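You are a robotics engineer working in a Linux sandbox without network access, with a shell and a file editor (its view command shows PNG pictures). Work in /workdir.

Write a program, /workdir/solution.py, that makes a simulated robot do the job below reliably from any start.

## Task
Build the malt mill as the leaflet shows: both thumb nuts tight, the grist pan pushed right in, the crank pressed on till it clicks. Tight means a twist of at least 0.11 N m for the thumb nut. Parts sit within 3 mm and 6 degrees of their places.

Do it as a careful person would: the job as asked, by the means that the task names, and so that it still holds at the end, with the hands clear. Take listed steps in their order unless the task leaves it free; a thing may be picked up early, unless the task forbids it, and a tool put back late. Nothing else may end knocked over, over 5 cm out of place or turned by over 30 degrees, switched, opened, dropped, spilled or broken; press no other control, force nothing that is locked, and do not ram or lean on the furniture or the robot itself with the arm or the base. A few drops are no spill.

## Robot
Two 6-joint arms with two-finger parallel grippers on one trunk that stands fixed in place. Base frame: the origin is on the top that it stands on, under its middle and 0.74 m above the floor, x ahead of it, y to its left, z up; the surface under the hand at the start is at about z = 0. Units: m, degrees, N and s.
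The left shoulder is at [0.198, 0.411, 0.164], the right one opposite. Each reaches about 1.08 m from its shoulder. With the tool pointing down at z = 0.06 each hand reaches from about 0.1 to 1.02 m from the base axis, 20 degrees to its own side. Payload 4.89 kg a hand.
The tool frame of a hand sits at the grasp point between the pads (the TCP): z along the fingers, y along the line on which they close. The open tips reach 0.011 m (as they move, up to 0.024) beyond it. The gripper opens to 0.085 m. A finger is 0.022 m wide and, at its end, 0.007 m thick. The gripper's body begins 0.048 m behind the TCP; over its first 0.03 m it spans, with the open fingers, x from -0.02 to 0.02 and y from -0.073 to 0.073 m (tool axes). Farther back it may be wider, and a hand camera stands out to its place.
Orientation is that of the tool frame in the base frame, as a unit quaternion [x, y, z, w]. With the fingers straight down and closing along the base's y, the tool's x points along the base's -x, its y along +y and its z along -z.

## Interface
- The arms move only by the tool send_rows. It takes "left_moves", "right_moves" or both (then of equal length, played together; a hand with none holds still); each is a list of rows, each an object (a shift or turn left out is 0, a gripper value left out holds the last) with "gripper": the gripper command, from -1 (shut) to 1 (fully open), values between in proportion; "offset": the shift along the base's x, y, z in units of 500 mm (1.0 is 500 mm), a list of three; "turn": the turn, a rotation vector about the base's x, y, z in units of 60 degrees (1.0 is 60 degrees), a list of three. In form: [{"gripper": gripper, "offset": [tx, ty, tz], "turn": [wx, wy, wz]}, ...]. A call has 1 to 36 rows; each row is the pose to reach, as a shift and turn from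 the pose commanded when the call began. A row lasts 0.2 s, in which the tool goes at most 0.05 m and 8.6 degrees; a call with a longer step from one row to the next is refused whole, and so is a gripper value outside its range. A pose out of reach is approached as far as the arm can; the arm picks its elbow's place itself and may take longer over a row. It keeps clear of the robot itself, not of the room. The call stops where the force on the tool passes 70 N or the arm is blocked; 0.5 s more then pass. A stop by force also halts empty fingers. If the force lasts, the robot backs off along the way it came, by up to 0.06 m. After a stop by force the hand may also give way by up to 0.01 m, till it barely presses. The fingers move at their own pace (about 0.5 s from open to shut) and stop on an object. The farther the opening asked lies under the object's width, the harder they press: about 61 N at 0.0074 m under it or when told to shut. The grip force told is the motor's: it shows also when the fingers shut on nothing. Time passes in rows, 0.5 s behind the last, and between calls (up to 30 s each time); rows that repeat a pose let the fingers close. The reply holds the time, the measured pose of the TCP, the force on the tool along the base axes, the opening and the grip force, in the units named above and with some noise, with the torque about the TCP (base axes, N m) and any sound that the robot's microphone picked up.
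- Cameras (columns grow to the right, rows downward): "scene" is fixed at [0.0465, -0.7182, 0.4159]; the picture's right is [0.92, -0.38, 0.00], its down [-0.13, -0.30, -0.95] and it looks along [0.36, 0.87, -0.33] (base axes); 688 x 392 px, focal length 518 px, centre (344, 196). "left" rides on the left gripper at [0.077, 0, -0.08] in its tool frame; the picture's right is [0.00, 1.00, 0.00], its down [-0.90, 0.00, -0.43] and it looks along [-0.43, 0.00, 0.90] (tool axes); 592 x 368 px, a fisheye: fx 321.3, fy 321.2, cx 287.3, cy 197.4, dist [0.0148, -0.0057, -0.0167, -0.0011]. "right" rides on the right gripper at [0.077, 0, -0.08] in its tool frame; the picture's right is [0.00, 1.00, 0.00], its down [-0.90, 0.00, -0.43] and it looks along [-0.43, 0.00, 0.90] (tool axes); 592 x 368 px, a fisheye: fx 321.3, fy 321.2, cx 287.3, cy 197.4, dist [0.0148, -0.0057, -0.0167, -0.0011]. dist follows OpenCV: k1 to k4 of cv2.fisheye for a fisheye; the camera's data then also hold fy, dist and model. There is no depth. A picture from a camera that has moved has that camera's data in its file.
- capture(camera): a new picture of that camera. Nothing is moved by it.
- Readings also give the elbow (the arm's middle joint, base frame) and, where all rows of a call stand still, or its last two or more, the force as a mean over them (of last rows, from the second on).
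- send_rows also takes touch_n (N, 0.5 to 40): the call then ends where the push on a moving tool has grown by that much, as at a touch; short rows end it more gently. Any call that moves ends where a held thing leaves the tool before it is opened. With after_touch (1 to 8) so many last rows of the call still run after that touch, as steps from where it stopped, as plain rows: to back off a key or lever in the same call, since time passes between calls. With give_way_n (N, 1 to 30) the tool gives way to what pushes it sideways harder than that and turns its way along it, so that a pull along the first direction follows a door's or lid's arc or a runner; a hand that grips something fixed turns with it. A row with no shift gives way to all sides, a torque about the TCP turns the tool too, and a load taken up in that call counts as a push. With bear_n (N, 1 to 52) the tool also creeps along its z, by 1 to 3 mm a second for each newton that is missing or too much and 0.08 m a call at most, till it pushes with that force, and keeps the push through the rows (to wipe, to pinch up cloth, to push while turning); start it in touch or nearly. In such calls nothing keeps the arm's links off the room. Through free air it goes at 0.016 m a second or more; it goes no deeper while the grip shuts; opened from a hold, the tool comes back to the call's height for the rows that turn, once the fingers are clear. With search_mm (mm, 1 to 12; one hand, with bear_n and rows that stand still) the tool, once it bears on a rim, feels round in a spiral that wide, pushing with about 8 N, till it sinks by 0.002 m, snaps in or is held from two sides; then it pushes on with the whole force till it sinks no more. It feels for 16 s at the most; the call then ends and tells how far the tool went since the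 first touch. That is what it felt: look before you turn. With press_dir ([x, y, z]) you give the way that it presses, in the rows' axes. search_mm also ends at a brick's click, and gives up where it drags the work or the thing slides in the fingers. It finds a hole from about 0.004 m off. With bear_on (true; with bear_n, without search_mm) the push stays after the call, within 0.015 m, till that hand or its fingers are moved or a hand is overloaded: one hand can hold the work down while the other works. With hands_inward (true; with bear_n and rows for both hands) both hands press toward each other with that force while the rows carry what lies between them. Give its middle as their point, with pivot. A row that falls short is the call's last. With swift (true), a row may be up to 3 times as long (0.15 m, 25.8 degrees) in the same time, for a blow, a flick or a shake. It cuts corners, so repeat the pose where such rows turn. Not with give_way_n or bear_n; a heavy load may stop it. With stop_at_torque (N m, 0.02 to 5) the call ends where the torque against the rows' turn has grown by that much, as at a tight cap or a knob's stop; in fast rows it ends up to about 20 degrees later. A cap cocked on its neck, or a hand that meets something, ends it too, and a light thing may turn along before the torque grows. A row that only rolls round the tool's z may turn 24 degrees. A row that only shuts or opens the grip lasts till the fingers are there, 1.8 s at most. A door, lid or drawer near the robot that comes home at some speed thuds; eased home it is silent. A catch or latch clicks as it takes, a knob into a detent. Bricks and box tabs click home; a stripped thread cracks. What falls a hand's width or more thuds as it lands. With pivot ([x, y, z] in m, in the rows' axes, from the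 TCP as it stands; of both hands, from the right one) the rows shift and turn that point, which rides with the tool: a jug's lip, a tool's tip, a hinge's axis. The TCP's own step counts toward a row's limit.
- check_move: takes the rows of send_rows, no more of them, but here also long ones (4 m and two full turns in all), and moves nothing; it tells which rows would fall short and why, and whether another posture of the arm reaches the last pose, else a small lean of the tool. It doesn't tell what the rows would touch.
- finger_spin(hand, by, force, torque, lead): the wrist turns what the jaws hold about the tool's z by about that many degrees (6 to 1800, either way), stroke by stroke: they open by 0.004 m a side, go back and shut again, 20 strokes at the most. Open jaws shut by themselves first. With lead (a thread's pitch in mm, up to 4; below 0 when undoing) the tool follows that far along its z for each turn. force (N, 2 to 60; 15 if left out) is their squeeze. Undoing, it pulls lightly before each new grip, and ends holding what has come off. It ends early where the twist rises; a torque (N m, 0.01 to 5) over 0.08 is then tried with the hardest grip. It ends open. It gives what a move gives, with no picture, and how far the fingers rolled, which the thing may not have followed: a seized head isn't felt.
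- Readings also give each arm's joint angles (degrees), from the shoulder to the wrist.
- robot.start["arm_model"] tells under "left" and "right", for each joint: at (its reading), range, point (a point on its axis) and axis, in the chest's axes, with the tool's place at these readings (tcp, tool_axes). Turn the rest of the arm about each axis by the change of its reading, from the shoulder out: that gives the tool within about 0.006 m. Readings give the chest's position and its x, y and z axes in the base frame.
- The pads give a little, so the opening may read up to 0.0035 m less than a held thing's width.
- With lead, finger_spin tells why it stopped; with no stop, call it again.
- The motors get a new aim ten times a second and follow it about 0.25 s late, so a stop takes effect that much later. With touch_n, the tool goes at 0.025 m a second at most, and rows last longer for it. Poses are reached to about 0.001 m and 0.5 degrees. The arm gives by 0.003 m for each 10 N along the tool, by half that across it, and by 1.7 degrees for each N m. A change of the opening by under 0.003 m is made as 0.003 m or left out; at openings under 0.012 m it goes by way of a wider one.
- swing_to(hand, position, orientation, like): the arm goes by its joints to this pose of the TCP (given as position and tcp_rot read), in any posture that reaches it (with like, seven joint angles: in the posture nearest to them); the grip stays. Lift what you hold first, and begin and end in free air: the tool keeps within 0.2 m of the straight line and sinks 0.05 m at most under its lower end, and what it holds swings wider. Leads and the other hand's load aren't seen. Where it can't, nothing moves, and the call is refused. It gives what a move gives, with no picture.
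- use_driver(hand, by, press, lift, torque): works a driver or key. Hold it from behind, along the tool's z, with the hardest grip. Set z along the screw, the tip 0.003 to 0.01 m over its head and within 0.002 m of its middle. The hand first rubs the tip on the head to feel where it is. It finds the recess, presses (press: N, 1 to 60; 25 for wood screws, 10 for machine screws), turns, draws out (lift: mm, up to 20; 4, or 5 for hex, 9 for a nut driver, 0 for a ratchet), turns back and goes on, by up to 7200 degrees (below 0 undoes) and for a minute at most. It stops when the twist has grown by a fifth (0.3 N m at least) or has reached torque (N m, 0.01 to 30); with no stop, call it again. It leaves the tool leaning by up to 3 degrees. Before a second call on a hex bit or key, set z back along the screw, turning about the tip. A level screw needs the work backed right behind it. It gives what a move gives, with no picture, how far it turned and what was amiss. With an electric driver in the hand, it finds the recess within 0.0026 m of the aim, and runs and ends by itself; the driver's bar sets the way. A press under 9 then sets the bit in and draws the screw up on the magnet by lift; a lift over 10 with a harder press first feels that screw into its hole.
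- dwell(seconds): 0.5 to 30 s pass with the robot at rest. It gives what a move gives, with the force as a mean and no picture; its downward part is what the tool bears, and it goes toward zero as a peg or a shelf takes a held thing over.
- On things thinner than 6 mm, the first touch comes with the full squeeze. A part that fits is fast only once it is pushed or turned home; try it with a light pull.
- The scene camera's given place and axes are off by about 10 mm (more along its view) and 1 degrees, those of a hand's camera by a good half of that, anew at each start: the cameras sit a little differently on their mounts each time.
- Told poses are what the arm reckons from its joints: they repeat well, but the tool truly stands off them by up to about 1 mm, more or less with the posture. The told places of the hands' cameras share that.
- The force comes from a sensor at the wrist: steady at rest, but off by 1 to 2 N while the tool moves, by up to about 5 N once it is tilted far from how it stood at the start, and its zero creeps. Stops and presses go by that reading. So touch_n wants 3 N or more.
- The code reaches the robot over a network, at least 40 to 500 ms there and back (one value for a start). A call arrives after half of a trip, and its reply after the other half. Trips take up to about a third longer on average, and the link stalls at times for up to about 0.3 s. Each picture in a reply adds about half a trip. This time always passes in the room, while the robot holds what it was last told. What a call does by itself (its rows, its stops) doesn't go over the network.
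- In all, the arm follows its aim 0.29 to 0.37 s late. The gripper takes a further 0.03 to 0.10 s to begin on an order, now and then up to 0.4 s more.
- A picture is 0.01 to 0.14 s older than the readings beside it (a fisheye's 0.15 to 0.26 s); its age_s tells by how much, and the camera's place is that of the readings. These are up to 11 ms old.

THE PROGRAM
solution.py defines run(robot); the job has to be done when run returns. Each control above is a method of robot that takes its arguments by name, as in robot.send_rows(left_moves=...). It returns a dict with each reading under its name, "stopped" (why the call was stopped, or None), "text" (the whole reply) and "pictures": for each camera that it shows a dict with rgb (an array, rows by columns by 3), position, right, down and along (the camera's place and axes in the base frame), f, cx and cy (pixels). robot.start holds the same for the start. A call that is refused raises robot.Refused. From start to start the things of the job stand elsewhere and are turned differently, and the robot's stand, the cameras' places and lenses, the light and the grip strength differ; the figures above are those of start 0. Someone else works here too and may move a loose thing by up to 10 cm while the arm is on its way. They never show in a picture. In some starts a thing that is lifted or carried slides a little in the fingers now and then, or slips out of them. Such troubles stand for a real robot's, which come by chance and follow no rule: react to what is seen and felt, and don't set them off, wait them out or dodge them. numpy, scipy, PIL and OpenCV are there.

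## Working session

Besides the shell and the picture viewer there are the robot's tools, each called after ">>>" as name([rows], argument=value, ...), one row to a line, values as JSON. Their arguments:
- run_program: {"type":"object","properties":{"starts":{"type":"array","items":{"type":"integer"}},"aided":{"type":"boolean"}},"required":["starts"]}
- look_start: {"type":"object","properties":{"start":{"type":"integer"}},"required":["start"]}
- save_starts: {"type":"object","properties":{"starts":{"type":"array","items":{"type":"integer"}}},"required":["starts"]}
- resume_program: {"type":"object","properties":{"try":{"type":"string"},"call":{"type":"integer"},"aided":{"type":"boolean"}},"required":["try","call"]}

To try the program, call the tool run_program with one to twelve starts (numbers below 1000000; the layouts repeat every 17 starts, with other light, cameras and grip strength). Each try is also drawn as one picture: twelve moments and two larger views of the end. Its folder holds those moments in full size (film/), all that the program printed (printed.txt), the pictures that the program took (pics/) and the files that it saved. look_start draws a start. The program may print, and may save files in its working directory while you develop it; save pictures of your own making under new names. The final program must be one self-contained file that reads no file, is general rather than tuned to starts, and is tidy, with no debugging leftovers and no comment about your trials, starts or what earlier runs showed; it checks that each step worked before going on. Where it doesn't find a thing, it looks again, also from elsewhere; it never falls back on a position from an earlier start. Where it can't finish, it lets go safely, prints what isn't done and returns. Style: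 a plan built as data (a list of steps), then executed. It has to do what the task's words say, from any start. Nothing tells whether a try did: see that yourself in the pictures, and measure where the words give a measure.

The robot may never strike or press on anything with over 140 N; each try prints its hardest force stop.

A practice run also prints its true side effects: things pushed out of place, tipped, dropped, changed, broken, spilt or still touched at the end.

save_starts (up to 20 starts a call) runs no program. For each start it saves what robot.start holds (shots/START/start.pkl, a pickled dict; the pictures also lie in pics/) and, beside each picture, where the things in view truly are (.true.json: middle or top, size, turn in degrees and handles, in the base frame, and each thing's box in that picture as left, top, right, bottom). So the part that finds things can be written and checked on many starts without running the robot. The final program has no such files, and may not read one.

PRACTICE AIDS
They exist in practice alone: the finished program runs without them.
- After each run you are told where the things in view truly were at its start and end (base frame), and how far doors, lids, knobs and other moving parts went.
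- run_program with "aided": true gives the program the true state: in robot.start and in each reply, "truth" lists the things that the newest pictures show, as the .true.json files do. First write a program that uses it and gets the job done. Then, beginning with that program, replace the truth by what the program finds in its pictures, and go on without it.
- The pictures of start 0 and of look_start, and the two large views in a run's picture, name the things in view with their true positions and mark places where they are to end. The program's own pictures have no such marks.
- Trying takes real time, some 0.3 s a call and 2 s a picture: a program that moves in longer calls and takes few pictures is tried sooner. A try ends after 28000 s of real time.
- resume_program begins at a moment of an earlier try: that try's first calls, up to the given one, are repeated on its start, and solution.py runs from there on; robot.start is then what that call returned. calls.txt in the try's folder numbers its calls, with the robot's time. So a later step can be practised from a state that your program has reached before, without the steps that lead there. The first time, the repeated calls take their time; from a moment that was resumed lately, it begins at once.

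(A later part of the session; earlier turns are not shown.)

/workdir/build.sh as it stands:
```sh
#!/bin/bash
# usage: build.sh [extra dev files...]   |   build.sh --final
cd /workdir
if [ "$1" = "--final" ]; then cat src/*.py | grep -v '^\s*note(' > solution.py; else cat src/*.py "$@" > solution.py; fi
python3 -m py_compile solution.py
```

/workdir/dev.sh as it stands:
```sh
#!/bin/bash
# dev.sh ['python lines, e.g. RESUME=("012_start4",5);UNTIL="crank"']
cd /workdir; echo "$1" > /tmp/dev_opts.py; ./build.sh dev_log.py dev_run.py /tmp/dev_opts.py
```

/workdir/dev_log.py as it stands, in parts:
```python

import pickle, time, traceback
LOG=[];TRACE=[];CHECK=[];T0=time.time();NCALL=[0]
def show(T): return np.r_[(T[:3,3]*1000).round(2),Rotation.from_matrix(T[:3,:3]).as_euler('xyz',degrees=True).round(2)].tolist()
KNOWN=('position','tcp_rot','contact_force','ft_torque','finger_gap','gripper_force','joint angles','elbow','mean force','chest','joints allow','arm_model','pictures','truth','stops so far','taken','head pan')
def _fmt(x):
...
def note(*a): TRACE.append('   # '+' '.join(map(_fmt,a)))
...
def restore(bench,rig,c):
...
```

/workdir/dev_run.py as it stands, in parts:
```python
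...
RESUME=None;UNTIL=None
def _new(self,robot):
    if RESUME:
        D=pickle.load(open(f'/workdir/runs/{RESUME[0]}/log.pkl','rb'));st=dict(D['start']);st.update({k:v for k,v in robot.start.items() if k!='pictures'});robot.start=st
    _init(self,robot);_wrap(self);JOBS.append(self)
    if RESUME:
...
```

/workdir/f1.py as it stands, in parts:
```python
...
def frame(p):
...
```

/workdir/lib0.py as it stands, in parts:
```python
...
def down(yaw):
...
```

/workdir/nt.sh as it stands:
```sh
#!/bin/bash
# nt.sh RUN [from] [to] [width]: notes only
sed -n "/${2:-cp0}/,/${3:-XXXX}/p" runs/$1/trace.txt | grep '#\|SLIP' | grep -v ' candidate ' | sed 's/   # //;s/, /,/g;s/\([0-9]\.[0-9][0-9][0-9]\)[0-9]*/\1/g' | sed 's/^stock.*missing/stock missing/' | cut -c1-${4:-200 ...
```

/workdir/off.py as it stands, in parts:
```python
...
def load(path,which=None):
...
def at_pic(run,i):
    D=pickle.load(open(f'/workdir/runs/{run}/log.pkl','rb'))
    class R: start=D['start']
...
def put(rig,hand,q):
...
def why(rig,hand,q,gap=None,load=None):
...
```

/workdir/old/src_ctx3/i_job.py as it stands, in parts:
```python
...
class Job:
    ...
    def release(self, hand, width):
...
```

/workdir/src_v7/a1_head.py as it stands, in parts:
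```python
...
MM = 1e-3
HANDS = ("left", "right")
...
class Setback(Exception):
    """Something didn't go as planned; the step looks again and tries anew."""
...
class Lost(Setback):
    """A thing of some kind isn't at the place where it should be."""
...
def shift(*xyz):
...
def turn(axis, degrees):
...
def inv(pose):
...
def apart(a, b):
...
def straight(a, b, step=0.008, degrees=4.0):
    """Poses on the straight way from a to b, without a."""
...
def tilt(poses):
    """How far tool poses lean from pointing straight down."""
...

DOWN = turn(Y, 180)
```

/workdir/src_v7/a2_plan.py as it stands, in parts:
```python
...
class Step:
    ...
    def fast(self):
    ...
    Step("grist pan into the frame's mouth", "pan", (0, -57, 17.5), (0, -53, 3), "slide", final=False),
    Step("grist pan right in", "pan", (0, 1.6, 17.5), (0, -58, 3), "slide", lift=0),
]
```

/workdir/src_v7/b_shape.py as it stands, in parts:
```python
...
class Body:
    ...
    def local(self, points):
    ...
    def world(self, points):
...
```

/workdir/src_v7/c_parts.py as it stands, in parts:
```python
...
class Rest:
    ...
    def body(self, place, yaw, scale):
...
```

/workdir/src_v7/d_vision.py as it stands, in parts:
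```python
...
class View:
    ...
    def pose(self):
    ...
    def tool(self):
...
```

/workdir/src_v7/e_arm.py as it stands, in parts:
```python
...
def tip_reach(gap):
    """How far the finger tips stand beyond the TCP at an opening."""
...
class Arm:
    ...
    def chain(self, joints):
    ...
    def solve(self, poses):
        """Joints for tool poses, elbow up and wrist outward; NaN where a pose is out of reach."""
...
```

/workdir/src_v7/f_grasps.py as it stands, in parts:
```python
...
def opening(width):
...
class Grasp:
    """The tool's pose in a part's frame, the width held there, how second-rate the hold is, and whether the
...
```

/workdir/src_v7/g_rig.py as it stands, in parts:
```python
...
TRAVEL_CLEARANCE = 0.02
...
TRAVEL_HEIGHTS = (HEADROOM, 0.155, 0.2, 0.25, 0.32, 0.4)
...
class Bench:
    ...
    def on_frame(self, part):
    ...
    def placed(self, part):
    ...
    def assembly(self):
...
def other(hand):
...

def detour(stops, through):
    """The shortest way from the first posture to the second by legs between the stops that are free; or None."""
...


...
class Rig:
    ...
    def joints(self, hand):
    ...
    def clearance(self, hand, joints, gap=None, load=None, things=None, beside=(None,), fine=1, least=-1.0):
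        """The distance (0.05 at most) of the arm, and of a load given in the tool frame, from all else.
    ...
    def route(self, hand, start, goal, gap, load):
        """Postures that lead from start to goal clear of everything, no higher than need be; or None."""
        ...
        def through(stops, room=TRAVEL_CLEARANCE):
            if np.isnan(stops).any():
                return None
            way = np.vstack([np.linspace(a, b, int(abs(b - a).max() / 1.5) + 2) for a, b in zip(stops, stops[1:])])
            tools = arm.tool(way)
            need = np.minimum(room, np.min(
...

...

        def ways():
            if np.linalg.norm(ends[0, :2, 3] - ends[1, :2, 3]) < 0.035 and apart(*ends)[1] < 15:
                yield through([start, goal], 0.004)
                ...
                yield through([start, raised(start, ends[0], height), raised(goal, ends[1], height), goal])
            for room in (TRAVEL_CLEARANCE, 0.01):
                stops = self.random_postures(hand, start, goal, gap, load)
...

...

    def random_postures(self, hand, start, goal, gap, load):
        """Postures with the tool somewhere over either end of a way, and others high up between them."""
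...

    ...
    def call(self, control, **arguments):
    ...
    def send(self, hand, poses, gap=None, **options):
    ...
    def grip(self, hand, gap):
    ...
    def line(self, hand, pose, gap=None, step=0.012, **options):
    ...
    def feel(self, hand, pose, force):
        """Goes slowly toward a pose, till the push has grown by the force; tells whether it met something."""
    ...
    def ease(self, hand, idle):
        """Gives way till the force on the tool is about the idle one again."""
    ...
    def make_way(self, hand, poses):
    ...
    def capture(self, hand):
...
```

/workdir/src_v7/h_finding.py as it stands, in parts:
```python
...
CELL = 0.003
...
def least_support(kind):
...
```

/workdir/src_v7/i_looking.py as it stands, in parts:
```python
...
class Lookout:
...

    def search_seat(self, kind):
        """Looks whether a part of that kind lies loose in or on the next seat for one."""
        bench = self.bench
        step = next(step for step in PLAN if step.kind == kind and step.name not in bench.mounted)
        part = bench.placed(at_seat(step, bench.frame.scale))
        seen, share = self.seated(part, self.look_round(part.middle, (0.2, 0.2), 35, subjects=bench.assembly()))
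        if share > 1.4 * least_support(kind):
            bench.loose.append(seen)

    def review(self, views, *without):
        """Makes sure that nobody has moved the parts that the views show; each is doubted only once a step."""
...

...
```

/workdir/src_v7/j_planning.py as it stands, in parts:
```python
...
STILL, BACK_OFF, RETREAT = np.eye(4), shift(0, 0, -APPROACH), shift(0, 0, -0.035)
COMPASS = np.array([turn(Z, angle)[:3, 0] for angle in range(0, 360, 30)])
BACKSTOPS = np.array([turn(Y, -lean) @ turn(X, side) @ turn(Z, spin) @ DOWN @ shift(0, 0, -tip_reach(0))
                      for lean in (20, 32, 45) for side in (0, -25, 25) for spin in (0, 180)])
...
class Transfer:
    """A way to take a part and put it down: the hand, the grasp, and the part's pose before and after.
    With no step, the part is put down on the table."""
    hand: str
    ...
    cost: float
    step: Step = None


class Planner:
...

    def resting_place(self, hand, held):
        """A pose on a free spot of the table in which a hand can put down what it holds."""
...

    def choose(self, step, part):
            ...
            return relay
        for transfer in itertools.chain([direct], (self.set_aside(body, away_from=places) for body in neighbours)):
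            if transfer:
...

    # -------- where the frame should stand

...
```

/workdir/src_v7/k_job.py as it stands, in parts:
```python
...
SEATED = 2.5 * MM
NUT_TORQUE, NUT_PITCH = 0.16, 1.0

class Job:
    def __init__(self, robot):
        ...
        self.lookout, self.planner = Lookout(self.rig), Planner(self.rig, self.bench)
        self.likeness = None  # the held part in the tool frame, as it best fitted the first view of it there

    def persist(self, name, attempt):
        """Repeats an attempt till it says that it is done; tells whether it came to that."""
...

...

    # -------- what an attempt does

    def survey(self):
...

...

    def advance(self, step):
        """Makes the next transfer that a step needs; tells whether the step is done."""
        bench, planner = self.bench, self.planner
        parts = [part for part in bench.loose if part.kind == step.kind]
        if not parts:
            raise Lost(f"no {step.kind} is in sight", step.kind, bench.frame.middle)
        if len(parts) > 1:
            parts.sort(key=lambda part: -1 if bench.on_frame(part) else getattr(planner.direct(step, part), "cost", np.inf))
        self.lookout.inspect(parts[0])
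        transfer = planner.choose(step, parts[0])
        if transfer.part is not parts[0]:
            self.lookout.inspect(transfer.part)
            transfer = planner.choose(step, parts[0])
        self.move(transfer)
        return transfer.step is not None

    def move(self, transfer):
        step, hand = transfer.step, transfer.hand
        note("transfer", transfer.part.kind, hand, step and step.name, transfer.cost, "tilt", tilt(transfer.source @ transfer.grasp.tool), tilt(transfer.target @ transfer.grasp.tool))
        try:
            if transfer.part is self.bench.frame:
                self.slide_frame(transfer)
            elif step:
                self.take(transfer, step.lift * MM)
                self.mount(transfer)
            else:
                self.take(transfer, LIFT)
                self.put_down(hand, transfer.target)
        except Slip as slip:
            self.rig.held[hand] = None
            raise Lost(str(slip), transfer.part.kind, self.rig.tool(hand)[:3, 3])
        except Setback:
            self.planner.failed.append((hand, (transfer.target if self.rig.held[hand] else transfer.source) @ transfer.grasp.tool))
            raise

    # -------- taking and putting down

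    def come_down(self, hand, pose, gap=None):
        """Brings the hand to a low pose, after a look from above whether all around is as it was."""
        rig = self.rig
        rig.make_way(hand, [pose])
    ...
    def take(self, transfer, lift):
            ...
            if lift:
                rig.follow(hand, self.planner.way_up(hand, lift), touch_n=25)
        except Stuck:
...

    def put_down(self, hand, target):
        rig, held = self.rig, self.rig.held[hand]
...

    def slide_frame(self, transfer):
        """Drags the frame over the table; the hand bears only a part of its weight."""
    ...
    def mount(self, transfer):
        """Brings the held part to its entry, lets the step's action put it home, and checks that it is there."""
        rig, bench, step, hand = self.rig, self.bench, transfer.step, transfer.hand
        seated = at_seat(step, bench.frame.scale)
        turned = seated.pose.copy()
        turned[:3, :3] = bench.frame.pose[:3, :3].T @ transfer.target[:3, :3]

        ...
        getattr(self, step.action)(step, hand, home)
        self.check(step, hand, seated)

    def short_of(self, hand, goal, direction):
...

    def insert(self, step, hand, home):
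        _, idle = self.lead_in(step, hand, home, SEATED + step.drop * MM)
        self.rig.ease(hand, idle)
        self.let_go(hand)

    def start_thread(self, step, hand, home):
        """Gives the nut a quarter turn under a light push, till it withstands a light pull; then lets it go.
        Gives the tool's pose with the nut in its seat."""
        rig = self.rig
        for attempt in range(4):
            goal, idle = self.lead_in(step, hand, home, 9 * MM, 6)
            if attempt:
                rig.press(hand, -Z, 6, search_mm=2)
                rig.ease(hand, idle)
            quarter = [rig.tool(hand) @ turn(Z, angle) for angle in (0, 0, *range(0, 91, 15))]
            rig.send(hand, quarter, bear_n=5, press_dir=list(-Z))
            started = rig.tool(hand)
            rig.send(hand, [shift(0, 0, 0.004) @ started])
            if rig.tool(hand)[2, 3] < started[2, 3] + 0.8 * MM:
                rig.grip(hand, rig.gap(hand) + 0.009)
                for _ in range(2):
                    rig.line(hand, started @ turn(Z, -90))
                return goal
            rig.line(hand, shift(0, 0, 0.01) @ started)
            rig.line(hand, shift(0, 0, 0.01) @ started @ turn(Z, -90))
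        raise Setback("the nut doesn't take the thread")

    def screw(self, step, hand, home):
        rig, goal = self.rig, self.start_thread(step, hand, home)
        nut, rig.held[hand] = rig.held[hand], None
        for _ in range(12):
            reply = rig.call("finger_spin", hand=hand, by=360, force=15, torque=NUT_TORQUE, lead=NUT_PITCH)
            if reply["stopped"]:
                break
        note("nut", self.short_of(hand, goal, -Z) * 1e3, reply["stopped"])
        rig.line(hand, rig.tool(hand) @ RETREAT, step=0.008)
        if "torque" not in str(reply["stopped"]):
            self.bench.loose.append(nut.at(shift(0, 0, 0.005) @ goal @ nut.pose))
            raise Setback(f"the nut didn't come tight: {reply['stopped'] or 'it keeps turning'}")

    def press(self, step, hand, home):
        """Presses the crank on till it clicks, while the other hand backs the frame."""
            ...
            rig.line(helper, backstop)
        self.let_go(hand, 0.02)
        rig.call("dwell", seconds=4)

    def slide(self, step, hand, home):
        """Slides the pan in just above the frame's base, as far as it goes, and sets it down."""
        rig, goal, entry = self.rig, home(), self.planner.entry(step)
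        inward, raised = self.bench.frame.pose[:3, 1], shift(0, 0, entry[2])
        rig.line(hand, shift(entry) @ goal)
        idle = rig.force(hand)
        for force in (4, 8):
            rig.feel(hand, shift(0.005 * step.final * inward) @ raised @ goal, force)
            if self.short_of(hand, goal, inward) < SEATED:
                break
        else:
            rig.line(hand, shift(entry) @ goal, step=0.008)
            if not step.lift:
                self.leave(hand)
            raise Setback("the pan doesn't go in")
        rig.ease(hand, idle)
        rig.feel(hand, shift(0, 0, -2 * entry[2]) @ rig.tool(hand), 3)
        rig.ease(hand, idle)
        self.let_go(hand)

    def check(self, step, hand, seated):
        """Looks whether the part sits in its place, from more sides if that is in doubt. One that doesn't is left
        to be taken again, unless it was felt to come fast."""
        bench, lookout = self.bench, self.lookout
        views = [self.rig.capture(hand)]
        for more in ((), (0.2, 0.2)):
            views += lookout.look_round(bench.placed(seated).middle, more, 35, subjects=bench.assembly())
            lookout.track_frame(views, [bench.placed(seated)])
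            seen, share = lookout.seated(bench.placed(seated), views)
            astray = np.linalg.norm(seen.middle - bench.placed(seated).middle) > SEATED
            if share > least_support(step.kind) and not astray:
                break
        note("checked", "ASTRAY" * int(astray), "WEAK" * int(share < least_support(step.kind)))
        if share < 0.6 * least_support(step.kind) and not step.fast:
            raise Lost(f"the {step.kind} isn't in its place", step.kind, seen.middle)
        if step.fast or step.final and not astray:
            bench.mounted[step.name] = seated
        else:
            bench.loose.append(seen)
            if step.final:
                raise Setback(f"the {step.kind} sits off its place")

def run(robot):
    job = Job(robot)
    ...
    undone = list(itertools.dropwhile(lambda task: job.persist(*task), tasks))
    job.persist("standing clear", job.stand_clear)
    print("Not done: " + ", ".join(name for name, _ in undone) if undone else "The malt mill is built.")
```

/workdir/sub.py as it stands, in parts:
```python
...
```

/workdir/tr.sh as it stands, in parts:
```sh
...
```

```bash
cd /workdir && cat > e_.py <<'EOF'
from sub import sub, cut
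sub('a2_plan.py','(0, 1.6, 17.5), (0, -58, 3)','(0, 0, 17.5), (0, -56, 3)')
# ---- job
sub('k_job.py','NUT_TORQUE, NUT_PITCH = 0.16, 1.0','NUT_SNUG, NUT_TIGHT, NUT_PITCH = 0.06, 0.16, 1.0')
sub('k_job.py','''first view of it there
''','''first view of it there
        self.slack = None  # of a nut that isn't tight yet: the hand, its pose there in the mill's frame, and the most turns to go
''')
cut('k_job.py','    def advance(self, step):','    # -------- taking and putting down','''    def advance(self, step):
        """Makes the next transfer that a step needs; tells whether the step is done."""
        if step.name not in self.bench.mounted:
            self.move(self.next_transfer(step))
        if step.name not in self.bench.mounted:
            return False
        if self.slack:
            self.tighten(step)
        self.check(step)
        return True

    def next_transfer(self, step):
        bench, planner = self.bench, self.planner
        parts = [part for part in bench.loose if part.kind == step.kind]
        if not parts:
            raise Lost(f"no {step.kind} is in sight", step.kind, bench.frame.middle)
        if len(parts) > 1:
            parts.sort(key=lambda part: -1 if bench.on_frame(part) else getattr(planner.direct(step, part), "cost", np.inf))
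        self.lookout.inspect(parts[0])
        transfer = planner.choose(step, parts[0])
        if transfer.part is not parts[0]:
            self.lookout.inspect(transfer.part)
            transfer = planner.choose(step, parts[0])
        return transfer

    def move(self, transfer):
        step, hand = transfer.step, transfer.hand
        note("transfer", transfer.part.kind, hand, step and step.name, transfer.cost, "tilt", tilt(transfer.source @ transfer.grasp.tool), tilt(transfer.target @ transfer.grasp.tool), "DRAG" * transfer.dragged)
        try:
            if transfer.part is self.bench.frame:
                self.slide_frame(transfer)
            elif transfer.dragged:
                self.drag_out(transfer)
            elif step:
                self.take(transfer, step.lift * MM)
                self.mount(transfer)
            else:
                self.take(transfer, LIFT)
                self.put_down(hand, transfer.target)
        except Slip as slip:
            self.rig.held[hand] = None
            raise Lost(str(slip), transfer.part.kind, self.rig.tool(hand)[:3, 3])
        except Setback:
            self.planner.failed.append((hand, (transfer.target if self.rig.held[hand] else transfer.source) @ transfer.grasp.tool))
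            raise

''')
sub('k_job.py','way_up(hand, lift), touch_n=25)','way_up(hand, lift), touch_n=13)')
sub('k_job.py','''    def put_down(self, hand, target):''','''    def release(self, step, hand):
        """Enters the part in the hand as mounted."""
        self.bench.mounted[step.name], self.rig.held[hand] = at_seat(step, self.bench.frame.scale), None

    def put_down(self, hand, target):''')
sub('k_job.py','''    def slide_frame(self, transfer):''','''    def drag_out(self, transfer):
        """Pinches a part and draws it out of a tight spot; how it lies after that has to be seen."""
        rig, hand, part, grasp = self.rig, transfer.hand, transfer.part, transfer.grasp
        rig.make_way(hand, [transfer.source @ grasp.tool, transfer.target @ grasp.tool])
        self.come_down(hand, transfer.source @ grasp.tool @ BACK_OFF, grasp.width)
        rig.line(hand, transfer.source @ grasp.tool, step=0.005, touch_n=7)
        try:
            rig.grip(hand, 0)
            rig.line(hand, transfer.target @ grasp.tool, step=0.005, touch_n=13)
        finally:
            self.let_go(hand, opening(grasp.width))
        self.bench.loose.remove(part)
        self.lookout.look_for(part.kind, part.at(transfer.target).middle)

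    def slide_frame(self, transfer):''')
sub('k_job.py','''    # -------- what an attempt does
''','''    def let_all_go(self):
        """Lowers what the hands still hold till it rests on something, and leaves it there."""
        for hand in filter(self.rig.held.get, HANDS):
            self.rig.feel(hand, self.lookout.on_table(self.rig.tool(hand)), 3)
            self.leave(hand)
        return True

    # -------- what an attempt does
''')
sub('k_job.py','''    job.persist("standing clear", job.stand_clear)
''','''    if not job.persist("standing clear", job.stand_clear):
        job.persist("letting go", job.let_all_go)
        undone.append(("standing clear", None))
''')
sub('k_job.py','''lets the step's action put it home, and checks that it is there."""''','''and lets the step's action put it home."""''')
sub('k_job.py','''        seated = at_seat(step, bench.frame.scale)
        turned = seated.pose.copy()
''','''        turned = at_seat(step, bench.frame.scale).pose
''')
sub('k_job.py','''        self.check(step, hand, seated)
''','')
cut('k_job.py','    def insert(self, step','    def press(self, step','''    def insert(self, step, hand, home):
        _, idle = self.lead_in(step, hand, home, SEATED + step.drop * MM)
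        self.rig.ease(hand, idle)
        self.release(step, hand)
        self.let_go(hand)

    def screw(self, step, hand, home):
        """Gives the nut a quarter turn under a light push, till it withstands a light pull; then lets it go."""
        rig = self.rig
        for attempt in range(4):
            goal, idle = self.lead_in(step, hand, home, 9 * MM, 6)
            if attempt:
                rig.press(hand, -Z, 6, search_mm=2)
                rig.ease(hand, idle)
            quarter = [rig.tool(hand) @ turn(Z, angle) for angle in (0, 0, *range(0, 91, 15))]
            rig.send(hand, quarter, bear_n=5, press_dir=list(-Z))
            started = rig.tool(hand)
            rig.send(hand, [shift(0, 0, 0.004) @ started])
            if rig.tool(hand)[2, 3] < started[2, 3] + 0.8 * MM:
                turns = int(self.short_of(hand, goal, -Z) / MM / NUT_PITCH) + 4
                self.slack = hand, inv(self.bench.frame.pose) @ started @ turn(Z, -90), turns
                self.release(step, hand)
                rig.grip(hand, rig.gap(hand) + 0.009)
                return
            rig.line(hand, shift(0, 0, 0.01) @ started)
            rig.line(hand, shift(0, 0, 0.01) @ started @ turn(Z, -90))
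        raise Setback("the nut doesn't take the thread")

    def tighten(self, step):
        """Spins the slack nut down till it is snug, and twists it tight."""
        rig, bench, (hand, around, turns) = self.rig, self.bench, self.slack
        if apart(rig.tool(hand), bench.frame.pose @ around)[0] > 0.01:
            self.come_down(hand, bench.frame.pose @ around @ BACK_OFF, 0.036)
            self.lookout.track_frame([rig.capture(hand)])
            around = around @ shift(0, 0, 0.002)
        rig.line(hand, bench.frame.pose @ around, step=0.005)
        rig.line(hand, bench.frame.pose @ around)
        spin = partial(rig.call, "finger_spin", hand=hand, by=360, force=15, torque=NUT_SNUG, lead=NUT_PITCH)
        tight = any(spin()["stopped"] and self.twist(hand) for _ in range(turns))
        self.slack = None
        if not tight:
            raise Lost("the nut doesn't come tight", step.kind, bench.placed(bench.mounted.pop(step.name)).middle)
        rig.line(hand, rig.tool(hand) @ RETREAT, step=0.008)

    def twist(self, hand):
        """Turns a nut on in small steps, by 45 degrees at the most; tells whether the twist has come to a tight one."""
        rig, twists = self.rig, [0.0, 0.0]
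        idle = np.mean([rig.call("dwell", seconds=0.5)[f"{hand}_ft_torque"][2] for _ in range(4)])
        rig.grip(hand, 0)
        while len(twists) < 17 and np.mean(twists[-3:]) < NUT_TIGHT:
            twists.append(rig.send(hand, [rig.tool(hand) @ turn(Z, 3)] * 2)[f"{hand}_ft_torque"][2] - idle)
        note("twists", idle, twists[2:], rig.heard)
        rig.grip(hand, rig.gap(hand) + 0.009)
        return np.mean(twists[-3:]) >= NUT_TIGHT

''')
sub('k_job.py','''        self.let_go(hand, 0.02)
''','''        self.release(step, hand)
        self.let_go(hand, 0.02)
''')
cut('k_job.py','    def slide(self, step','def run(robot)','''    def slide(self, step, hand, home):
        """Slides the pan in just above the frame's base, as far as it goes, and sets it down."""
        rig, goal, entry = self.rig, home(), self.planner.entry(step)
        inward, raised = self.bench.frame.pose[:3, 1], shift(0, 0, entry[2])
        rig.line(hand, shift(entry) @ goal)
        idle = rig.force(hand)
        for force in (4, 8):
            rig.feel(hand, shift(0.007 * step.final * inward) @ raised @ goal, force)
        inside = self.short_of(hand, goal, inward) < 2 * SEATED
        if not inside:
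            rig.line(hand, shift(entry) @ goal, step=0.008)
        if inside or not step.lift:
            rig.ease(hand, idle)
            rig.feel(hand, shift(0, 0, -2 * entry[2]) @ rig.tool(hand), 3)
            rig.ease(hand, idle)
            self.release(step, hand)
            self.let_go(hand)
        if not inside:
            if not step.lift:
                self.bench.loose.append(self.bench.placed(self.bench.mounted.pop(step.name)))
            raise Setback("the pan doesn't go in")

    def check(self, step):
        """Looks whether the part sits in its place, from more sides if that is in doubt. One that doesn't is left
        to be taken again, unless it was felt to come fast."""
        bench, lookout, seated = self.bench, self.lookout, self.bench.mounted[step.name]
        views = [self.rig.capture(min(HANDS, key=lambda hand: apart(self.rig.tool(hand), bench.placed(seated).pose)[0]))]
        for more in ((), (0.2, 0.2)):
            views += lookout.look_round(bench.placed(seated).middle, more, 35, subjects=bench.assembly())
            lookout.track_frame(views)
            seen, share = lookout.seated(bench.placed(seated), views)
            astray = np.linalg.norm(seen.middle - bench.placed(seated).middle) > SEATED
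            if share > least_support(step.kind) and not astray:
                break
        note("checked", "ASTRAY" * int(astray), "WEAK" * int(share < least_support(step.kind)))
        missing = share < 0.6 * least_support(step.kind)
        if step.fast or step.final and not (astray or missing):
            return
        del bench.mounted[step.name]
        if missing:
            raise Lost(f"the {step.kind} isn't in its place", step.kind, seen.middle)
        bench.loose.append(seen)
        if step.final:
            raise Setback(f"the {step.kind} sits off its place")


''')
EOF
python3 e_.py; grep -n "subjects" src/*.py | head
```

```text
src/i_looking.py:23:    def look_at(self, target, distance, hands=HANDS, slant=0, unlike=(), subjects=()):
src/i_looking.py:32:        for body in self.bench.things(*subjects):
src/i_looking.py:171:        seen, share = self.seated(part, self.look_round(part.middle, (0.2, 0.2), 35, subjects=bench.assembly()))
src/i_looking.py:185:        views = self.look_round(part.middle, [0.16 + part.radius] * 2, subjects=[part])
src/i_looking.py:226:            views += self.look_round(bench.frame.middle, [distance] * 3, 15, subjects=bench.assembly())
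src/k_job.py:410:            views += lookout.look_round(bench.placed(seated).middle, more, 35, subjects=bench.assembly())
```

```bash
cd /workdir && cat > e_.py <<'EOF'
from sub import sub, cut
cut('k_job.py','''        inside = self.short_of(hand, goal, inward) < 2''','    def check(self','''            short = self.short_of(hand, goal, inward)
            if short < SEATED:
                break
        if short > 2 * SEATED and step.lift:
            rig.line(hand, shift(entry) @ goal, step=0.008)
            raise Setback("the pan doesn't go in")
        rig.ease(hand, idle)
        rig.feel(hand, shift(0, 0, -2 * entry[2]) @ rig.tool(hand), 3)
        rig.ease(hand, idle)
        if short > 2 * SEATED:
            self.leave(hand)
            raise Setback("the pan doesn't go right in")
        self.release(step, hand)
        self.let_go(hand)

''')
cut('i_looking.py','    def search_seat(self','    def review(self','''    def search_seat(self, kind):
        """Looks whether a part of that kind lies loose in or on an empty seat for one."""
        bench = self.bench
        parts = [bench.placed(at_seat(step, bench.frame.scale)) for step in PLAN if step.kind == kind and step.name not in bench.mounted]
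        views = self.look_round(parts[0].middle, (0.2, 0.2), 35, subjects=[bench.frame])
        seen, share = max((self.seated(part, views) for part in parts), key=lambda found: found[1])
        if share > 1.4 * least_support(kind):
            bench.loose.append(seen)

''')
sub('i_looking.py','subjects=bench.assembly())','subjects=[bench.frame])')
sub('k_job.py','subjects=bench.assembly())','subjects=[bench.frame])')
# ---- route
cut('g_rig.py','''        def ways():
            if np.linalg''','''            for room in (TRAVEL_CLEARANCE, 0.01)''','''        def over_the_top():
            for height in TRAVEL_HEIGHTS:
                up, down = raised(start, ends[0], height), raised(goal, ends[1], height)
                yield [start, up, down, goal]
                if load and height <= 0.2 and not np.isnan([up, down]).any():
                    vias = [shift(aside) @ pose for pose in arm.tool(np.linspace(up, down, 4)[1:3])
                            for aside in np.r_[0.08 * COMPASS[::2], 0.16 * COMPASS]]
                    yield from ([start, up, via, down, goal] for via in arm.solve(vias))

        def ways():
            if np.linalg.norm(ends[0, :2, 3] - ends[1, :2, 3]) < 0.035 and apart(*ends)[1] < 15:
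                yield through([start, goal], 0.004)
            options = [stops for stops in over_the_top() if not np.isnan(stops).any()]
            if load:
                options = [options[k] for k in np.argsort(self.hazards(hand, options, load))]
            yield from map(through, options)
''')
sub('g_rig.py','''            if np.isnan(stops).any():
                return None
            way = np.vstack([np.linspace(a, b, int(abs(b - a).max() / 1.5) + 2) for a, b in zip(stops, stops[1:])])
''','''            way = postures_along(stops, 1.5)
''')
sub('g_rig.py','''def detour(stops''','''def postures_along(stops, degrees):
    return np.vstack([np.linspace(a, b, int(abs(b - a).max() / degrees) + 2) for a, b in zip(stops, stops[1:])])


def detour(stops''')
sub('g_rig.py','''    def random_postures(self''','''    def hazards(self, hand, options, load):
        """How ill a fall of the load would end, summed along each way: worse from high up and near larger things."""
        outlines = [footprint(body) for body in self.bench.things() + self.feet if body.radius > 0.06]
        spots = GRID[::2, ::2] / MM
        inside = np.zeros(spots.shape[:2], np.uint8)
        for outline in outlines:
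            cv2.fillConvexPoly(inside, np.int32((outline - spots[0, 0]) * MM / (2 * CELL) + 0.5)[..., ::-1], 1)
        harm = 1 + 6 * np.exp(-cv2.distanceTransform(1 - inside, cv2.DIST_L2, 3) * 2 * CELL / 0.03)
        sums = []
        for stops in options:
            places = self.arms[hand].tool(postures_along(stops, 2)) @ np.r_[load.middle, 1]
            cells = np.clip(np.int32((places[:, :2] - GRID[0, 0]) / (2 * CELL) + 0.5), 0, np.array(harm.shape) - 1)
            sums.append((harm[tuple(cells.T)] * places[:, 2] ** 2)[1:] @ np.linalg.norm(np.diff(places, axis=0), axis=1))
        return sums

    def random_postures(self''')
sub('j_planning.py','''COMPASS = np.array([turn(Z, angle)[:3, 0] for angle in range(0, 360, 30)])
''','''PINCHES = [turn(Z, yaw) @ DOWN @ turn(Y, lean) for yaw in range(0, 360, 15) for lean in range(-60, 61, 15)]
''')
sub('a1_head.py','''DOWN = turn(Y, 180)
''','''DOWN = turn(Y, 180)
COMPASS = np.array([turn(Z, angle)[:3, 0] for angle in range(0, 360, 30)])
''')
sub('j_planning.py','''    With no step, the part is put down on the table."""''','''    With no step, the part is put down on the table, or only dragged over it."""''')
sub('j_planning.py','''    step: Step = None
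''','''    step: Step = None
    dragged: bool = False
''')
sub('j_planning.py','''    def resting_place(self''','''    def pinches(self, part):
        """Grasps that take a part across any direction, with the finger tips just over the table or an arm's plate."""
        corners = part.world(part.shape.corners)
        for pinch, share, floor in itertools.product(PINCHES, (0.2, 0.5, 0.8), (self.bench.table, 0.0)):
            axes = np.array([np.cross(pinch[:3, 1], Z), pinch[:3, 1], Z])
            low, high = (corners @ axes.T).min(0), (corners @ axes.T).max(0)
            width, lowest = high[1] - low[1], max(floor + 0.002, high[2] - 0.014)
            tip = np.r_[(low + (high - low) * (share, 0.5, 0))[:2], lowest + 0.011 * abs(pinch[2, 0])] @ axes
            if width < 0.07 and lowest < high[2] - 0.003:
                yield Grasp(inv(part.pose) @ shift(tip) @ pinch @ shift(0, 0, -tip_reach(0.012)), width + 0.006,
                            3 * abs(share - 0.5) + 150 * (lowest - high[2]) + 50 * width, False)

    def drag(self, part):
        """A transfer that draws a part out of a tight spot, to where it has more room; or None."""
        things, grasps, best = self.bench.things(part), list(self.pinches(part)), None
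        around = things + self.rig.feet

        def space(pose):
            points = part.at(pose).edge_points
            return sum(body.clearance(points, np.zeros(len(points))).min() for body in around)

        target = max((shift(0.06 * aside + MM * Z) @ part.pose for aside in COMPASS),
                     key=lambda pose: sum(map(space, straight(part.pose, pose, 0.02))))
        for hand, width in itertools.product(HANDS, {grasp.width for grasp in grasps}):
            some = [grasp for grasp in grasps if grasp.width == width]
            tools = np.array([grasp.tool for grasp in some])
            costs = self.room(hand, part.pose @ tools, width, things) + [grasp.cost for grasp in some]
            for way in (part.pose @ tools @ BACK_OFF, target @ tools) if np.isfinite(costs).any() else ():
                costs += 0.2 * self.room(hand, way, width, things)
            if costs.min() < (best.cost if best else np.inf):
                best = Transfer(hand, some[costs.argmin()], part, part.pose, target, costs.min(), dragged=True)
        return best if space(target) > space(part.pose) + 0.01 else None

    def resting_place(self''')
cut('j_planning.py','''        for transfer in itertools.chain([direct]''','''    # -------- where the frame should stand''','''        transfer = direct or (None if self.bench.on_frame(part) else self.drag(part))
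        transfer = transfer or next(filter(None, (self.set_aside(body, away_from=places) for body in neighbours)), None)
        if transfer is None:
            raise Setback(f"no grasp fits the {part.kind}")
        return transfer

''')
EOF
python3 e_.py; sed -n 1,32p src/h_finding.py; grep -n "def least_support" -A4 src/*.py
```

```text
# ---------------------------------------------------------------- finding things on the table

CELL = 0.003
LEVELS = np.array([4, 10, 19, 29, 42, 62, 85]) * MM
GRID = np.dstack(np.meshgrid(np.arange(-0.15, 0.9, CELL), np.arange(-0.84, 0.84, CELL), indexing="ij"))


def least_support(kind):
    """The rollers are so shiny that few of their edges show."""
    return 0.15 if "roller" in kind else 0.25


def evidence(body, views, others):
    return support(body, views, others) * (0.5 + fill(body, views)) / 1.5


def gone(body, views, others):
    """Whether views that should show a body well don't bear it out."""
    found, total = tally(body, views, others)
    least = 0.6 * least_support(body.kind)
    if total < 45 or found > 2 * least * total:
        return False
    body = fit(body, views, flat_play(body, 3, 3), others)
    return support(body, views, others) < least or fill(body, views) < 0.15


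def within(area, point):
    return area[tuple(np.clip(((point[:2] - GRID[0, 0]) / CELL).round().astype(int), 0, np.array(area.shape) - 1))]


src/h_finding.py:10:def least_support(kind):
src/h_finding.py-11-    """The rollers are so shiny that few of their edges show."""
src/h_finding.py-12-    return 0.15 if "roller" in kind else 0.25
src/h_finding.py-13-
src/h_finding.py-14-
```

```bash
cd /workdir && cat > e_.py <<'EOF'
from sub import sub, cut
sub('j_planning.py','width, lowest = high[1] - low[1], max','width, lowest = round(high[1] - low[1], 3), max')
EOF
python3 e_.py; cat > t3.py <<'EOF'
import sys; sys.path.insert(0,'/workdir')
from off import *
j=at_pic('022_start5',('check',12));rig=j.rig;P=j.planner
part=min(j.bench.loose,key=lambda b:np.linalg.norm(b.middle-[.11,.346,0]))
t=time.time();d=P.drag(part);print(time.time()-t,d and (d.hand,d.cost,d.grasp.width,show(d.source@d.grasp.tool),(d.target-d.source)[:3,3]))
if d:
    put(rig,other(d.hand),PARKINGS[1])
    for T in(d.source@d.grasp.tool,d.target@d.grasp.tool): print(why(rig,d.hand,rig.arms[d.hand].solve(T),d.grasp.width))
# routes with loads
for run in('022_start5','022_start4'):
  D=pickle.load(open(f'/workdir/runs/{run}/log.pkl','rb'));L=D['log'];n=0
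  j=at_pic(run,40)
  for i in range(1,len(L)):
    for h in HANDS:
        if L[i]['job']['held'][h] and not L[i-1]['job']['held'][h]:
            restore(j.bench,j.rig,L[i]['job']);rig=j.rig;rig.state.update(L[i]['state']);goal=rig.joints(h);rig.state.update(L[i-1]['state'])
            start=rig.arms[h].solve(shift(0,0,.03)@rig.tool(h))[0];t=time.time();w=rig.route(h,start,goal,rig.gap(h),rig.held[h])
            if w is None: print(L[i]['tag'],None);continue
            p=(rig.arms[h].tool(w)@np.r_[rig.held[h].middle,1])[:,:3];ds=np.linalg.norm(np.diff(p,axis=0),axis=1);lo=abs(j.bench.frame.local(p)[1:,:2])
            print(L[i]['tag'],f'{time.time()-t:.1f}s len {ds.sum():.2f} direct {np.linalg.norm(p[0]-p[-1]):.2f} top {p[:,2].max():.2f} over {ds[(lo<.078).all(1)].sum():.2f}')
EOF
python3 t3.py 2>&1 | grep -v -i "gimbal\|def show"
```

```text
0.6701657772064209 ('right', np.float64(6.9108379930589665), np.float64(0.044), [128.09, 329.55, 28.72, 180.0, 30.0, -45.0], array([ 0.03      , -0.05196152,  0.001     ]))
q[66, 41, 91, 144, 62, -67] self:7@0 table:13@0 bearing11:9@84 17:4@96
q[61, 37, 99, 145, 61, -71] table:14@0 frame0:10@130 17:20@84
rear left bearing 0.1s len 0.28 direct 0.16 top 0.13 over 0.02
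rear right bearing 0.1s len 0.21 direct 0.16 top 0.13 over 0.07
front left bearing 0.1s len 0.36 direct 0.27 top 0.12 over 0.00
front left bearing 0.1s len 0.20 direct 0.14 top 0.11 over 0.00
rear left bearing 0.1s len 0.33 direct 0.22 top 0.13 over 0.03
rear right bearing 0.1s len 0.30 direct 0.17 top 0.13 over 0.02
front left bearing 0.1s len 0.19 direct 0.14 top 0.13 over 0.04
front right bearing 2.4s len 0.65 direct 0.45 top 0.23 over 0.13
idle roller 0.1s len 0.41 direct 0.28 top 0.14 over 0.07
drive roller 0.2s len 0.49 direct 0.27 top 0.15 over 0.08
left keeper bar 0.1s len 0.31 direct 0.24 top 0.15 over 0.03
right keeper bar 0.1s len 0.27 direct 0.21 top 0.16 over 0.09
left thumb nut 0.1s len 0.35 direct 0.29 top 0.16 over 0.10
right thumb nut 0.1s len 0.20 direct 0.17 top 0.16 over 0.02
crank 0.1s len 0.33 direct 0.24 top 0.13 over 0.00
hopper 0.2s len 0.37 direct 0.26 top 0.20 over 0.10
grist pan into the frame's mouth 0.1s len 0.23 direct 0.14 top 0.16 over 0.00
grist pan into the frame's mouth 0.1s len 0.26 direct 0.17 top 0.17 over 0.00
grist pan into the frame's mouth 0.0s len 0.16 direct 0.04 top 0.17 over 0.00
grist pan into the frame's mouth 1.4s len 1.35 direct 0.45 top 0.39 over 0.00
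grist pan right in 0.0s len 0.03 direct 0.03 top 0.06 over 0.03
```

```bash
cd /workdir && python3 - <<'EOF'
s=open('dev_run.py').read()
s=s.replace("def _new(self,robot):\n","def _new(self,robot):\n    global RESUME\n    if robot.start['t']<1: RESUME=None\n")
open('dev_run.py','w').write(s)
s=open('dev_log.py').read()
s=s.replace("import pickle, time, traceback\n","import pickle, time, traceback, warnings\nwarnings.filterwarnings('ignore','Gimbal')\n")
s=s.replace("'head pan')","'head pan','since the first touch')")
open('dev_log.py','w').write(s)
EOF
./dev.sh 'UNTIL="idle roller"; RESUME=("022_start5",12)'
```

```text
(no output)
```

>>> resume_program(try="022_start5", call=246, aided=true)

```text
start 5: the program ran to its end; ended at 1502 s after 252 calls; force stops 0; side effects: none; picture: runs/027_start5/film.png
truly, at the start (base frame, m): mill frame middle [0.223, 0.113, 0.055], turned 13.0 degrees; bronze bearing middle [0.081, 0.047, 0.008], turned -28.0 degrees; bronze bearing middle [0.202, 0.247, 0.008], turned 165.0 degrees; bronze bearing middle [0.079, 0.216, 0.008], turned 121.0 degrees; bronze bearing middle [0.151, 0.371, 0.008], turned 145.0 degrees; drive roller middle [0.351, -0.088, 0.012], turned 35.0 degrees; idle roller middle [0.399, -0.039, 0.012], turned -145.0 degrees; keeper bar middle [0.485, 0.189, 0.002], turned -114.0 degrees; keeper bar middle [0.197, 0.38, 0.002], turned -5.0 degrees; malt hopper middle [0.422, 0.33, 0.042], turned -81.0 degrees; grist pan middle [0.256, 0.54, 0.012], turned -98.0 degrees; thumb nut middle [0.209, -0.145, 0.0], turned -84.0 degrees; thumb nut middle [0.164, -0.141, 0.0], turned 56.0 degrees; mill crank middle [0.247, -0.27, 0.002], turned -28.0 degrees; leaflet middle [0.607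, -0.157, 0.135], turned -83.0 degrees; roller cradle middle [0.371, -0.058, -0.003], turned -55.0 degrees
truly, at the end (base frame, m): mill frame middle [0.224, 0.11, 0.055], turned 14.0 degrees; bronze bearing middle [0.084, 0.335, -0.001], turned 1.0 degrees; bronze bearing middle [0.275, 0.138, 0.086], turned -166.0 degrees; bronze bearing middle [0.165, 0.111, 0.086], turned -166.0 degrees; bronze bearing middle [0.522, 0.552, -0.001], turned 45.0 degrees; drive roller middle [0.351, -0.088, 0.012], turned 35.0 degrees; idle roller middle [0.399, -0.039, 0.012], turned -145.0 degrees; keeper bar middle [0.485, 0.189, 0.002], turned -114.0 degrees; keeper bar middle [0.426, 0.505, 0.002], turned -150.0 degrees; malt hopper middle [0.422, 0.33, 0.042], turned -81.0 degrees; thumb nut middle [0.209, -0.145, 0.0], turned -84.0 degrees; thumb nut middle [0.164, -0.141, 0.0], turned 56.0 degrees; mill crank middle [0.247, -0.27, 0.002], turned -28.0 degrees
front left bearing: no grasp fits the bearing
front left bearing: the right arm fell short
front left bearing: a part slipped out of the fingers
front left bearing: a part slipped out of the fingers
front left bearing: no grasp fits the bearing
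front left bearing: no grasp fits the bearing
front left bearing: no grasp fits the bearing
front left bearing: no grasp fits the bearing
front left bearing: a part slipped out of the fingers
front left bearing: the bearing isn't where it was seen
front left bearing: the bearing isn't where it was seen
front left bearing: the bearing isn't where it was seen
front left bearing: no grasp fits the bearing
Not done: front left bearing, front right bearing, idle roller, drive roller, left keeper bar, right keeper bar, left thumb nut, right thumb nut, crank, hopper, grist pan into the frame's mouth, grist pan right in
real 962
```

```bash
cd /workdir && ./nt.sh 027_start5 cp0 XXXX 120 | cut -c1-110; ./tr.sh 027_start5 "DRAG" "cp3 " 170 | head -40
```

```text
== front left bearing cp0 call 247 real 356
SETBACK no grasp fits the bearing
== front left bearing cp1 call 247 real 356
inspected bearing [96.13,342.53,-1.06,-11.1,90.0,0.0] moved [0.0,0.132] [0.484,0.477,0.134,0.069,0.107,0.172,0
transfer bearing right None 6.933 tilt 30.0 30.0 DRAG
SETBACK the right arm fell short
== front left bearing cp2 call 257 real 373
inspected bearing [96.44,342.06,-1.06,-11.41,90.0,0.0] moved [0.001,0.314] [0.37,0.362,0.056,0.072,0.076,0.072
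transfer bearing right None 8.424 tilt 45.0 45.0 DRAG
SLIP
SETBACK a part slipped out of the fingers
== front left bearing cp3 call 269 real 394
stock missing {}
inspected bearing [90.24,340.27,-1.06,-4.67,90.0,0.0] moved [0.006,6.74] [0.397,0.315,0.13,0.129,0.14,0.154,0.
transfer bearing left None 8.937 tilt 45.0 45.0 DRAG
SLIP
SETBACK a part slipped out of the fingers
== front left bearing cp4 call 298 real 453
stock missing {}
inspected bearing [80.88,336.92,-1.06,-2.76,90.0,0.0] moved [0.01,1.914] [0.298,0.269,0.088,0.096,0.104,0.109,
SETBACK no grasp fits the bearing
== front left bearing cp5 call 314 real 487
inspected bearing [80.68,336.94,-1.06,-2.6,90.0,0.0] moved [0.0,0.157] [0.476,0.426,0.091,0.092,0.056,0.104,0.
SETBACK no grasp fits the bearing
== front left bearing cp6 call 318 real 497
inspected bearing [80.77,337.13,-1.06,-2.81,90.0,0.0] moved [0.0,0.211] [0.518,0.509,0.122,0.126,0.124,0.154,0
SETBACK no grasp fits the bearing
== front left bearing cp7 call 322 real 508
inspected bearing [80.64,337.26,-1.06,-2.4,90.0,0.0] moved [0.0,0.41] [0.541,0.535,0.105,0.12,0.125,0.122,0.11
SETBACK no grasp fits the bearing
== front left bearing cp8 call 326 real 518
inspected bearing [80.62,337.34,-1.06,-2.61,90.0,0.0] moved [0.0,0.214] [0.521,0.479,0.128,0.106,0.104,0.123,0
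transfer bearing left None 10.44 tilt 45.0 45.0 DRAG
stock missing {}
== front left bearing cp9 call 349 real 569
inspected bearing [317.64,251.53,-1.06,-135.35,-90.0,0.0] moved [0.001,0.348] [0.556,0.556,0.144,0.144,0.115,0
transfer bearing left None 63.443 tilt 15.0 15.0 
seen [0.0,0.52,0.54,-0.23,0.0,0.0] 0.481 0.999
held [-0.44,0.07,0.15,-0.13,0.34,0.04] 0.409 gap 19.2 19.262
SLIP
SETBACK a part slipped out of the fingers
== front left bearing cp10 call 366 real 627
stock missing {}
inspected bearing [258.38,-507.02,-8.7,0.0,0.0,177.34] moved [0.006,168.092] [0.005,0.005] 0.003
SETBACK the bearing isn't where it was seen
== front left bearing cp11 call 381 real 662
stock missing {}
inspected bearing [73.13,335.75,-1.06,0.85,90.0,0.0] moved [0.0,0.047] [0.47,0.437,0.12,0.123,0.104,0.097,0.09
transfer bearing left None 9.341 tilt 45.0 45.0 DRAG
stock missing {}
== front left bearing cp12 call 412 real 749
inspected bearing [52.18,-236.08,24.06,180.0,0.0,-29.21] moved [0.006,168.598] [0.005,0.005] 0.002
SETBACK the bearing isn't where it was seen
== front left bearing cp13 call 416 real 760
stock missing {}
inspected bearing [401.48,-492.61,-8.7,0.0,0.0,39.54] moved [0.006,6.631] [0.005,0.005] 0.002
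SETBACK the bearing isn't where it was seen
== front left bearing cp14 call 430 real 794
stock missing {'bearing': 1}
seated bearing 2 [0.3,0.08,-0.05,0.01,0.03,0.01] [-0.91,3.01,-2.86,-8.54,7.7,8.24] [0.058,0.179]
seated bearing 2 [-0.11,-0.08,-0.0,0.02,-0.01,-0.01] [1.57,-2.91,5.23,4.2,-17.79,4.59] [0.025,0.241]
stock missing {}
inspected bearing [391.48,178.58,-1.06,-134.36,90.0,0.0] moved [0.001,0.973] [0.51,0.509,0.128,0.146,0.13,0.07
transfer bearing left None 62.3 tilt 0.0 0.0 
seen [0.0,-0.69,0.27,-0.48,0.0,0.0] 0.521 0.996
held [0.08,-0.05,-0.29,-0.1,-0.37,0.24] 0.488 gap 19.2 19.262
load [-0.26,-0.15,-0.23,-0.17,0.99,0.05] 0.468 0.495 
== front left bearing cp15 call 492 real 944
inspected bearing [67.65,335.15,-1.06,-1.36,90.0,0.0] moved [0.001,0.715] [0.374,0.366,0.122,0.153,0.115,0.102
SETBACK no grasp fits the bearing
== standing clear cp16 call 496 real 956
   # transfer bearing right None 6.933 tilt 30.0 30.0 DRAG
252 t691.4  {R: 23} [144.7,310.7,132.7] F[-0.1,-0.3,-0.3] gap44.1 g0.0
253 t692.6  {R: 2} [145.5,311.9,132.5] F[-0.7,-1.0,-1.2] gap44.1 g0.0
254 capture right [2]
255 t696.5  {R: 5,touch_n: 9} [146.3,312.1,72.0] F[0.2,-0.8,-0.2] gap44.1 g0.0
256 t699.0  {R: 11,touch_n: 7} [134.7,323.4,44.4] F[-0.1,-0.9,-0.4] gap44.1 g0.0 {right hand out of reach,approached as far as the arm can: "row 8 (row 8: the arm would m
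257 t700.9  {R: 5} [143.3,315.0,64.8] F[0.0,-0.2,-0.7] gap44.1 g0.0
   # SETBACK the right arm fell short
   # == front left bearing cp2 call 257 real 373
258 t703.8  {R: 7} [138.3,299.8,133.0] F[0.7,0.2,-0.8] gap44.1 g0.0
259 capture right [3]
260 t708.6  {R: 17} [222.5,341.8,131.1] F[-2.2,-1.8,-1.6] gap44.1 g0.0
261 capture right [4]
   # inspected bearing [96.44,342.06,-1.06,-11.41,90.0,0.0] moved [0.001,0.314] [0.37,0.362,0.056,0.072,0.076,0.072,0.076,0.109,0.117,0.11,0.139,0.14,0.081,0.358,0.362,0.
   # transfer bearing right None 8.424 tilt 45.0 45.0 DRAG
262 t715.8  {R: 12} [156.8,300.8,131.0] F[-1.1,-0.5,-0.6] gap44.1 g0.1
263 capture right [5]
264 t720.0  {R: 5,touch_n: 9} [157.3,301.0,62.4] F[-0.4,-1.6,-0.3] gap44.1 g0.0
265 t723.1  {R: 11,touch_n: 7} [131.3,325.7,26.4] F[-0.3,-1.3,-0.6] gap44.1 g0.0
266 t724.6  {R: 1} [131.7,325.6,26.8] F[1.6,-0.7,0.7] gap0.0 g72.0
SLIP
267 t725.8  {R: 12,touch_n: 13} [137.7,315.6,27.0] F[-0.5,-1.3,-1.0] gap0.0 g58.9 STOP row 3 (right): the held thing left the tool CM
268 t727.3  {R: 1} [137.9,315.7,27.1] F[-0.4,-1.4,-0.8] gap60.8 g0.0
269 t729.4  {R: 6} [154.7,297.8,52.0] F[-0.7,-1.4,-0.8] gap60.8 g0.1
   # SETBACK a part slipped out of the fingers
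   # == front left bearing cp3 call 269 real 394
   # transfer bearing left None 8.937 tilt 45.0 45.0 DRAG
289 t812.0  {R: 35} [387.5,-655.4,366.7] F[0.8,0.1,1.4] gap60.8 g0.1
290 t817.8  {L: 24} [278.7,375.1,169.1] F[2.0,-0.4,0.9] gap44.5 g0.1
291 t820.4  {L: 9} [137.5,287.3,130.8] F[3.9,-0.3,0.1] gap44.5 g0.2
292 capture left [11]
293 t824.7  {L: 5,touch_n: 9} [137.9,287.4,62.6] F[3.7,-0.5,-0.1] gap44.5 g0.1
294 t827.8  {L: 11,touch_n: 7} [119.6,318.7,27.3] F[3.5,-0.5,-0.4] gap44.5 g0.0
295 t829.3  {L: 1} [119.7,318.5,27.5] F[4.2,-0.6,0.9] gap0.0 g71.8
SLIP
296 t830.4  {L: 13,touch_n: 13} [125.3,310.2,27.4] F[3.8,-0.2,-0.1] gap0.0 g57.9 STOP row 3 (left): the held thing left the tool CM
297 t831.9  {L: 1} [125.3,310.1,27.3] F[3.8,-0.1,0.1] gap60.4 g0.0
298 t834.0  {L: 6} [137.5,288.5,52.0] F[3.8,-0.8,-0.5] gap60.4 g0.1
   # SETBACK a part slipped out of the fingers
   # == front left bearing cp4 call 298 real 453
```

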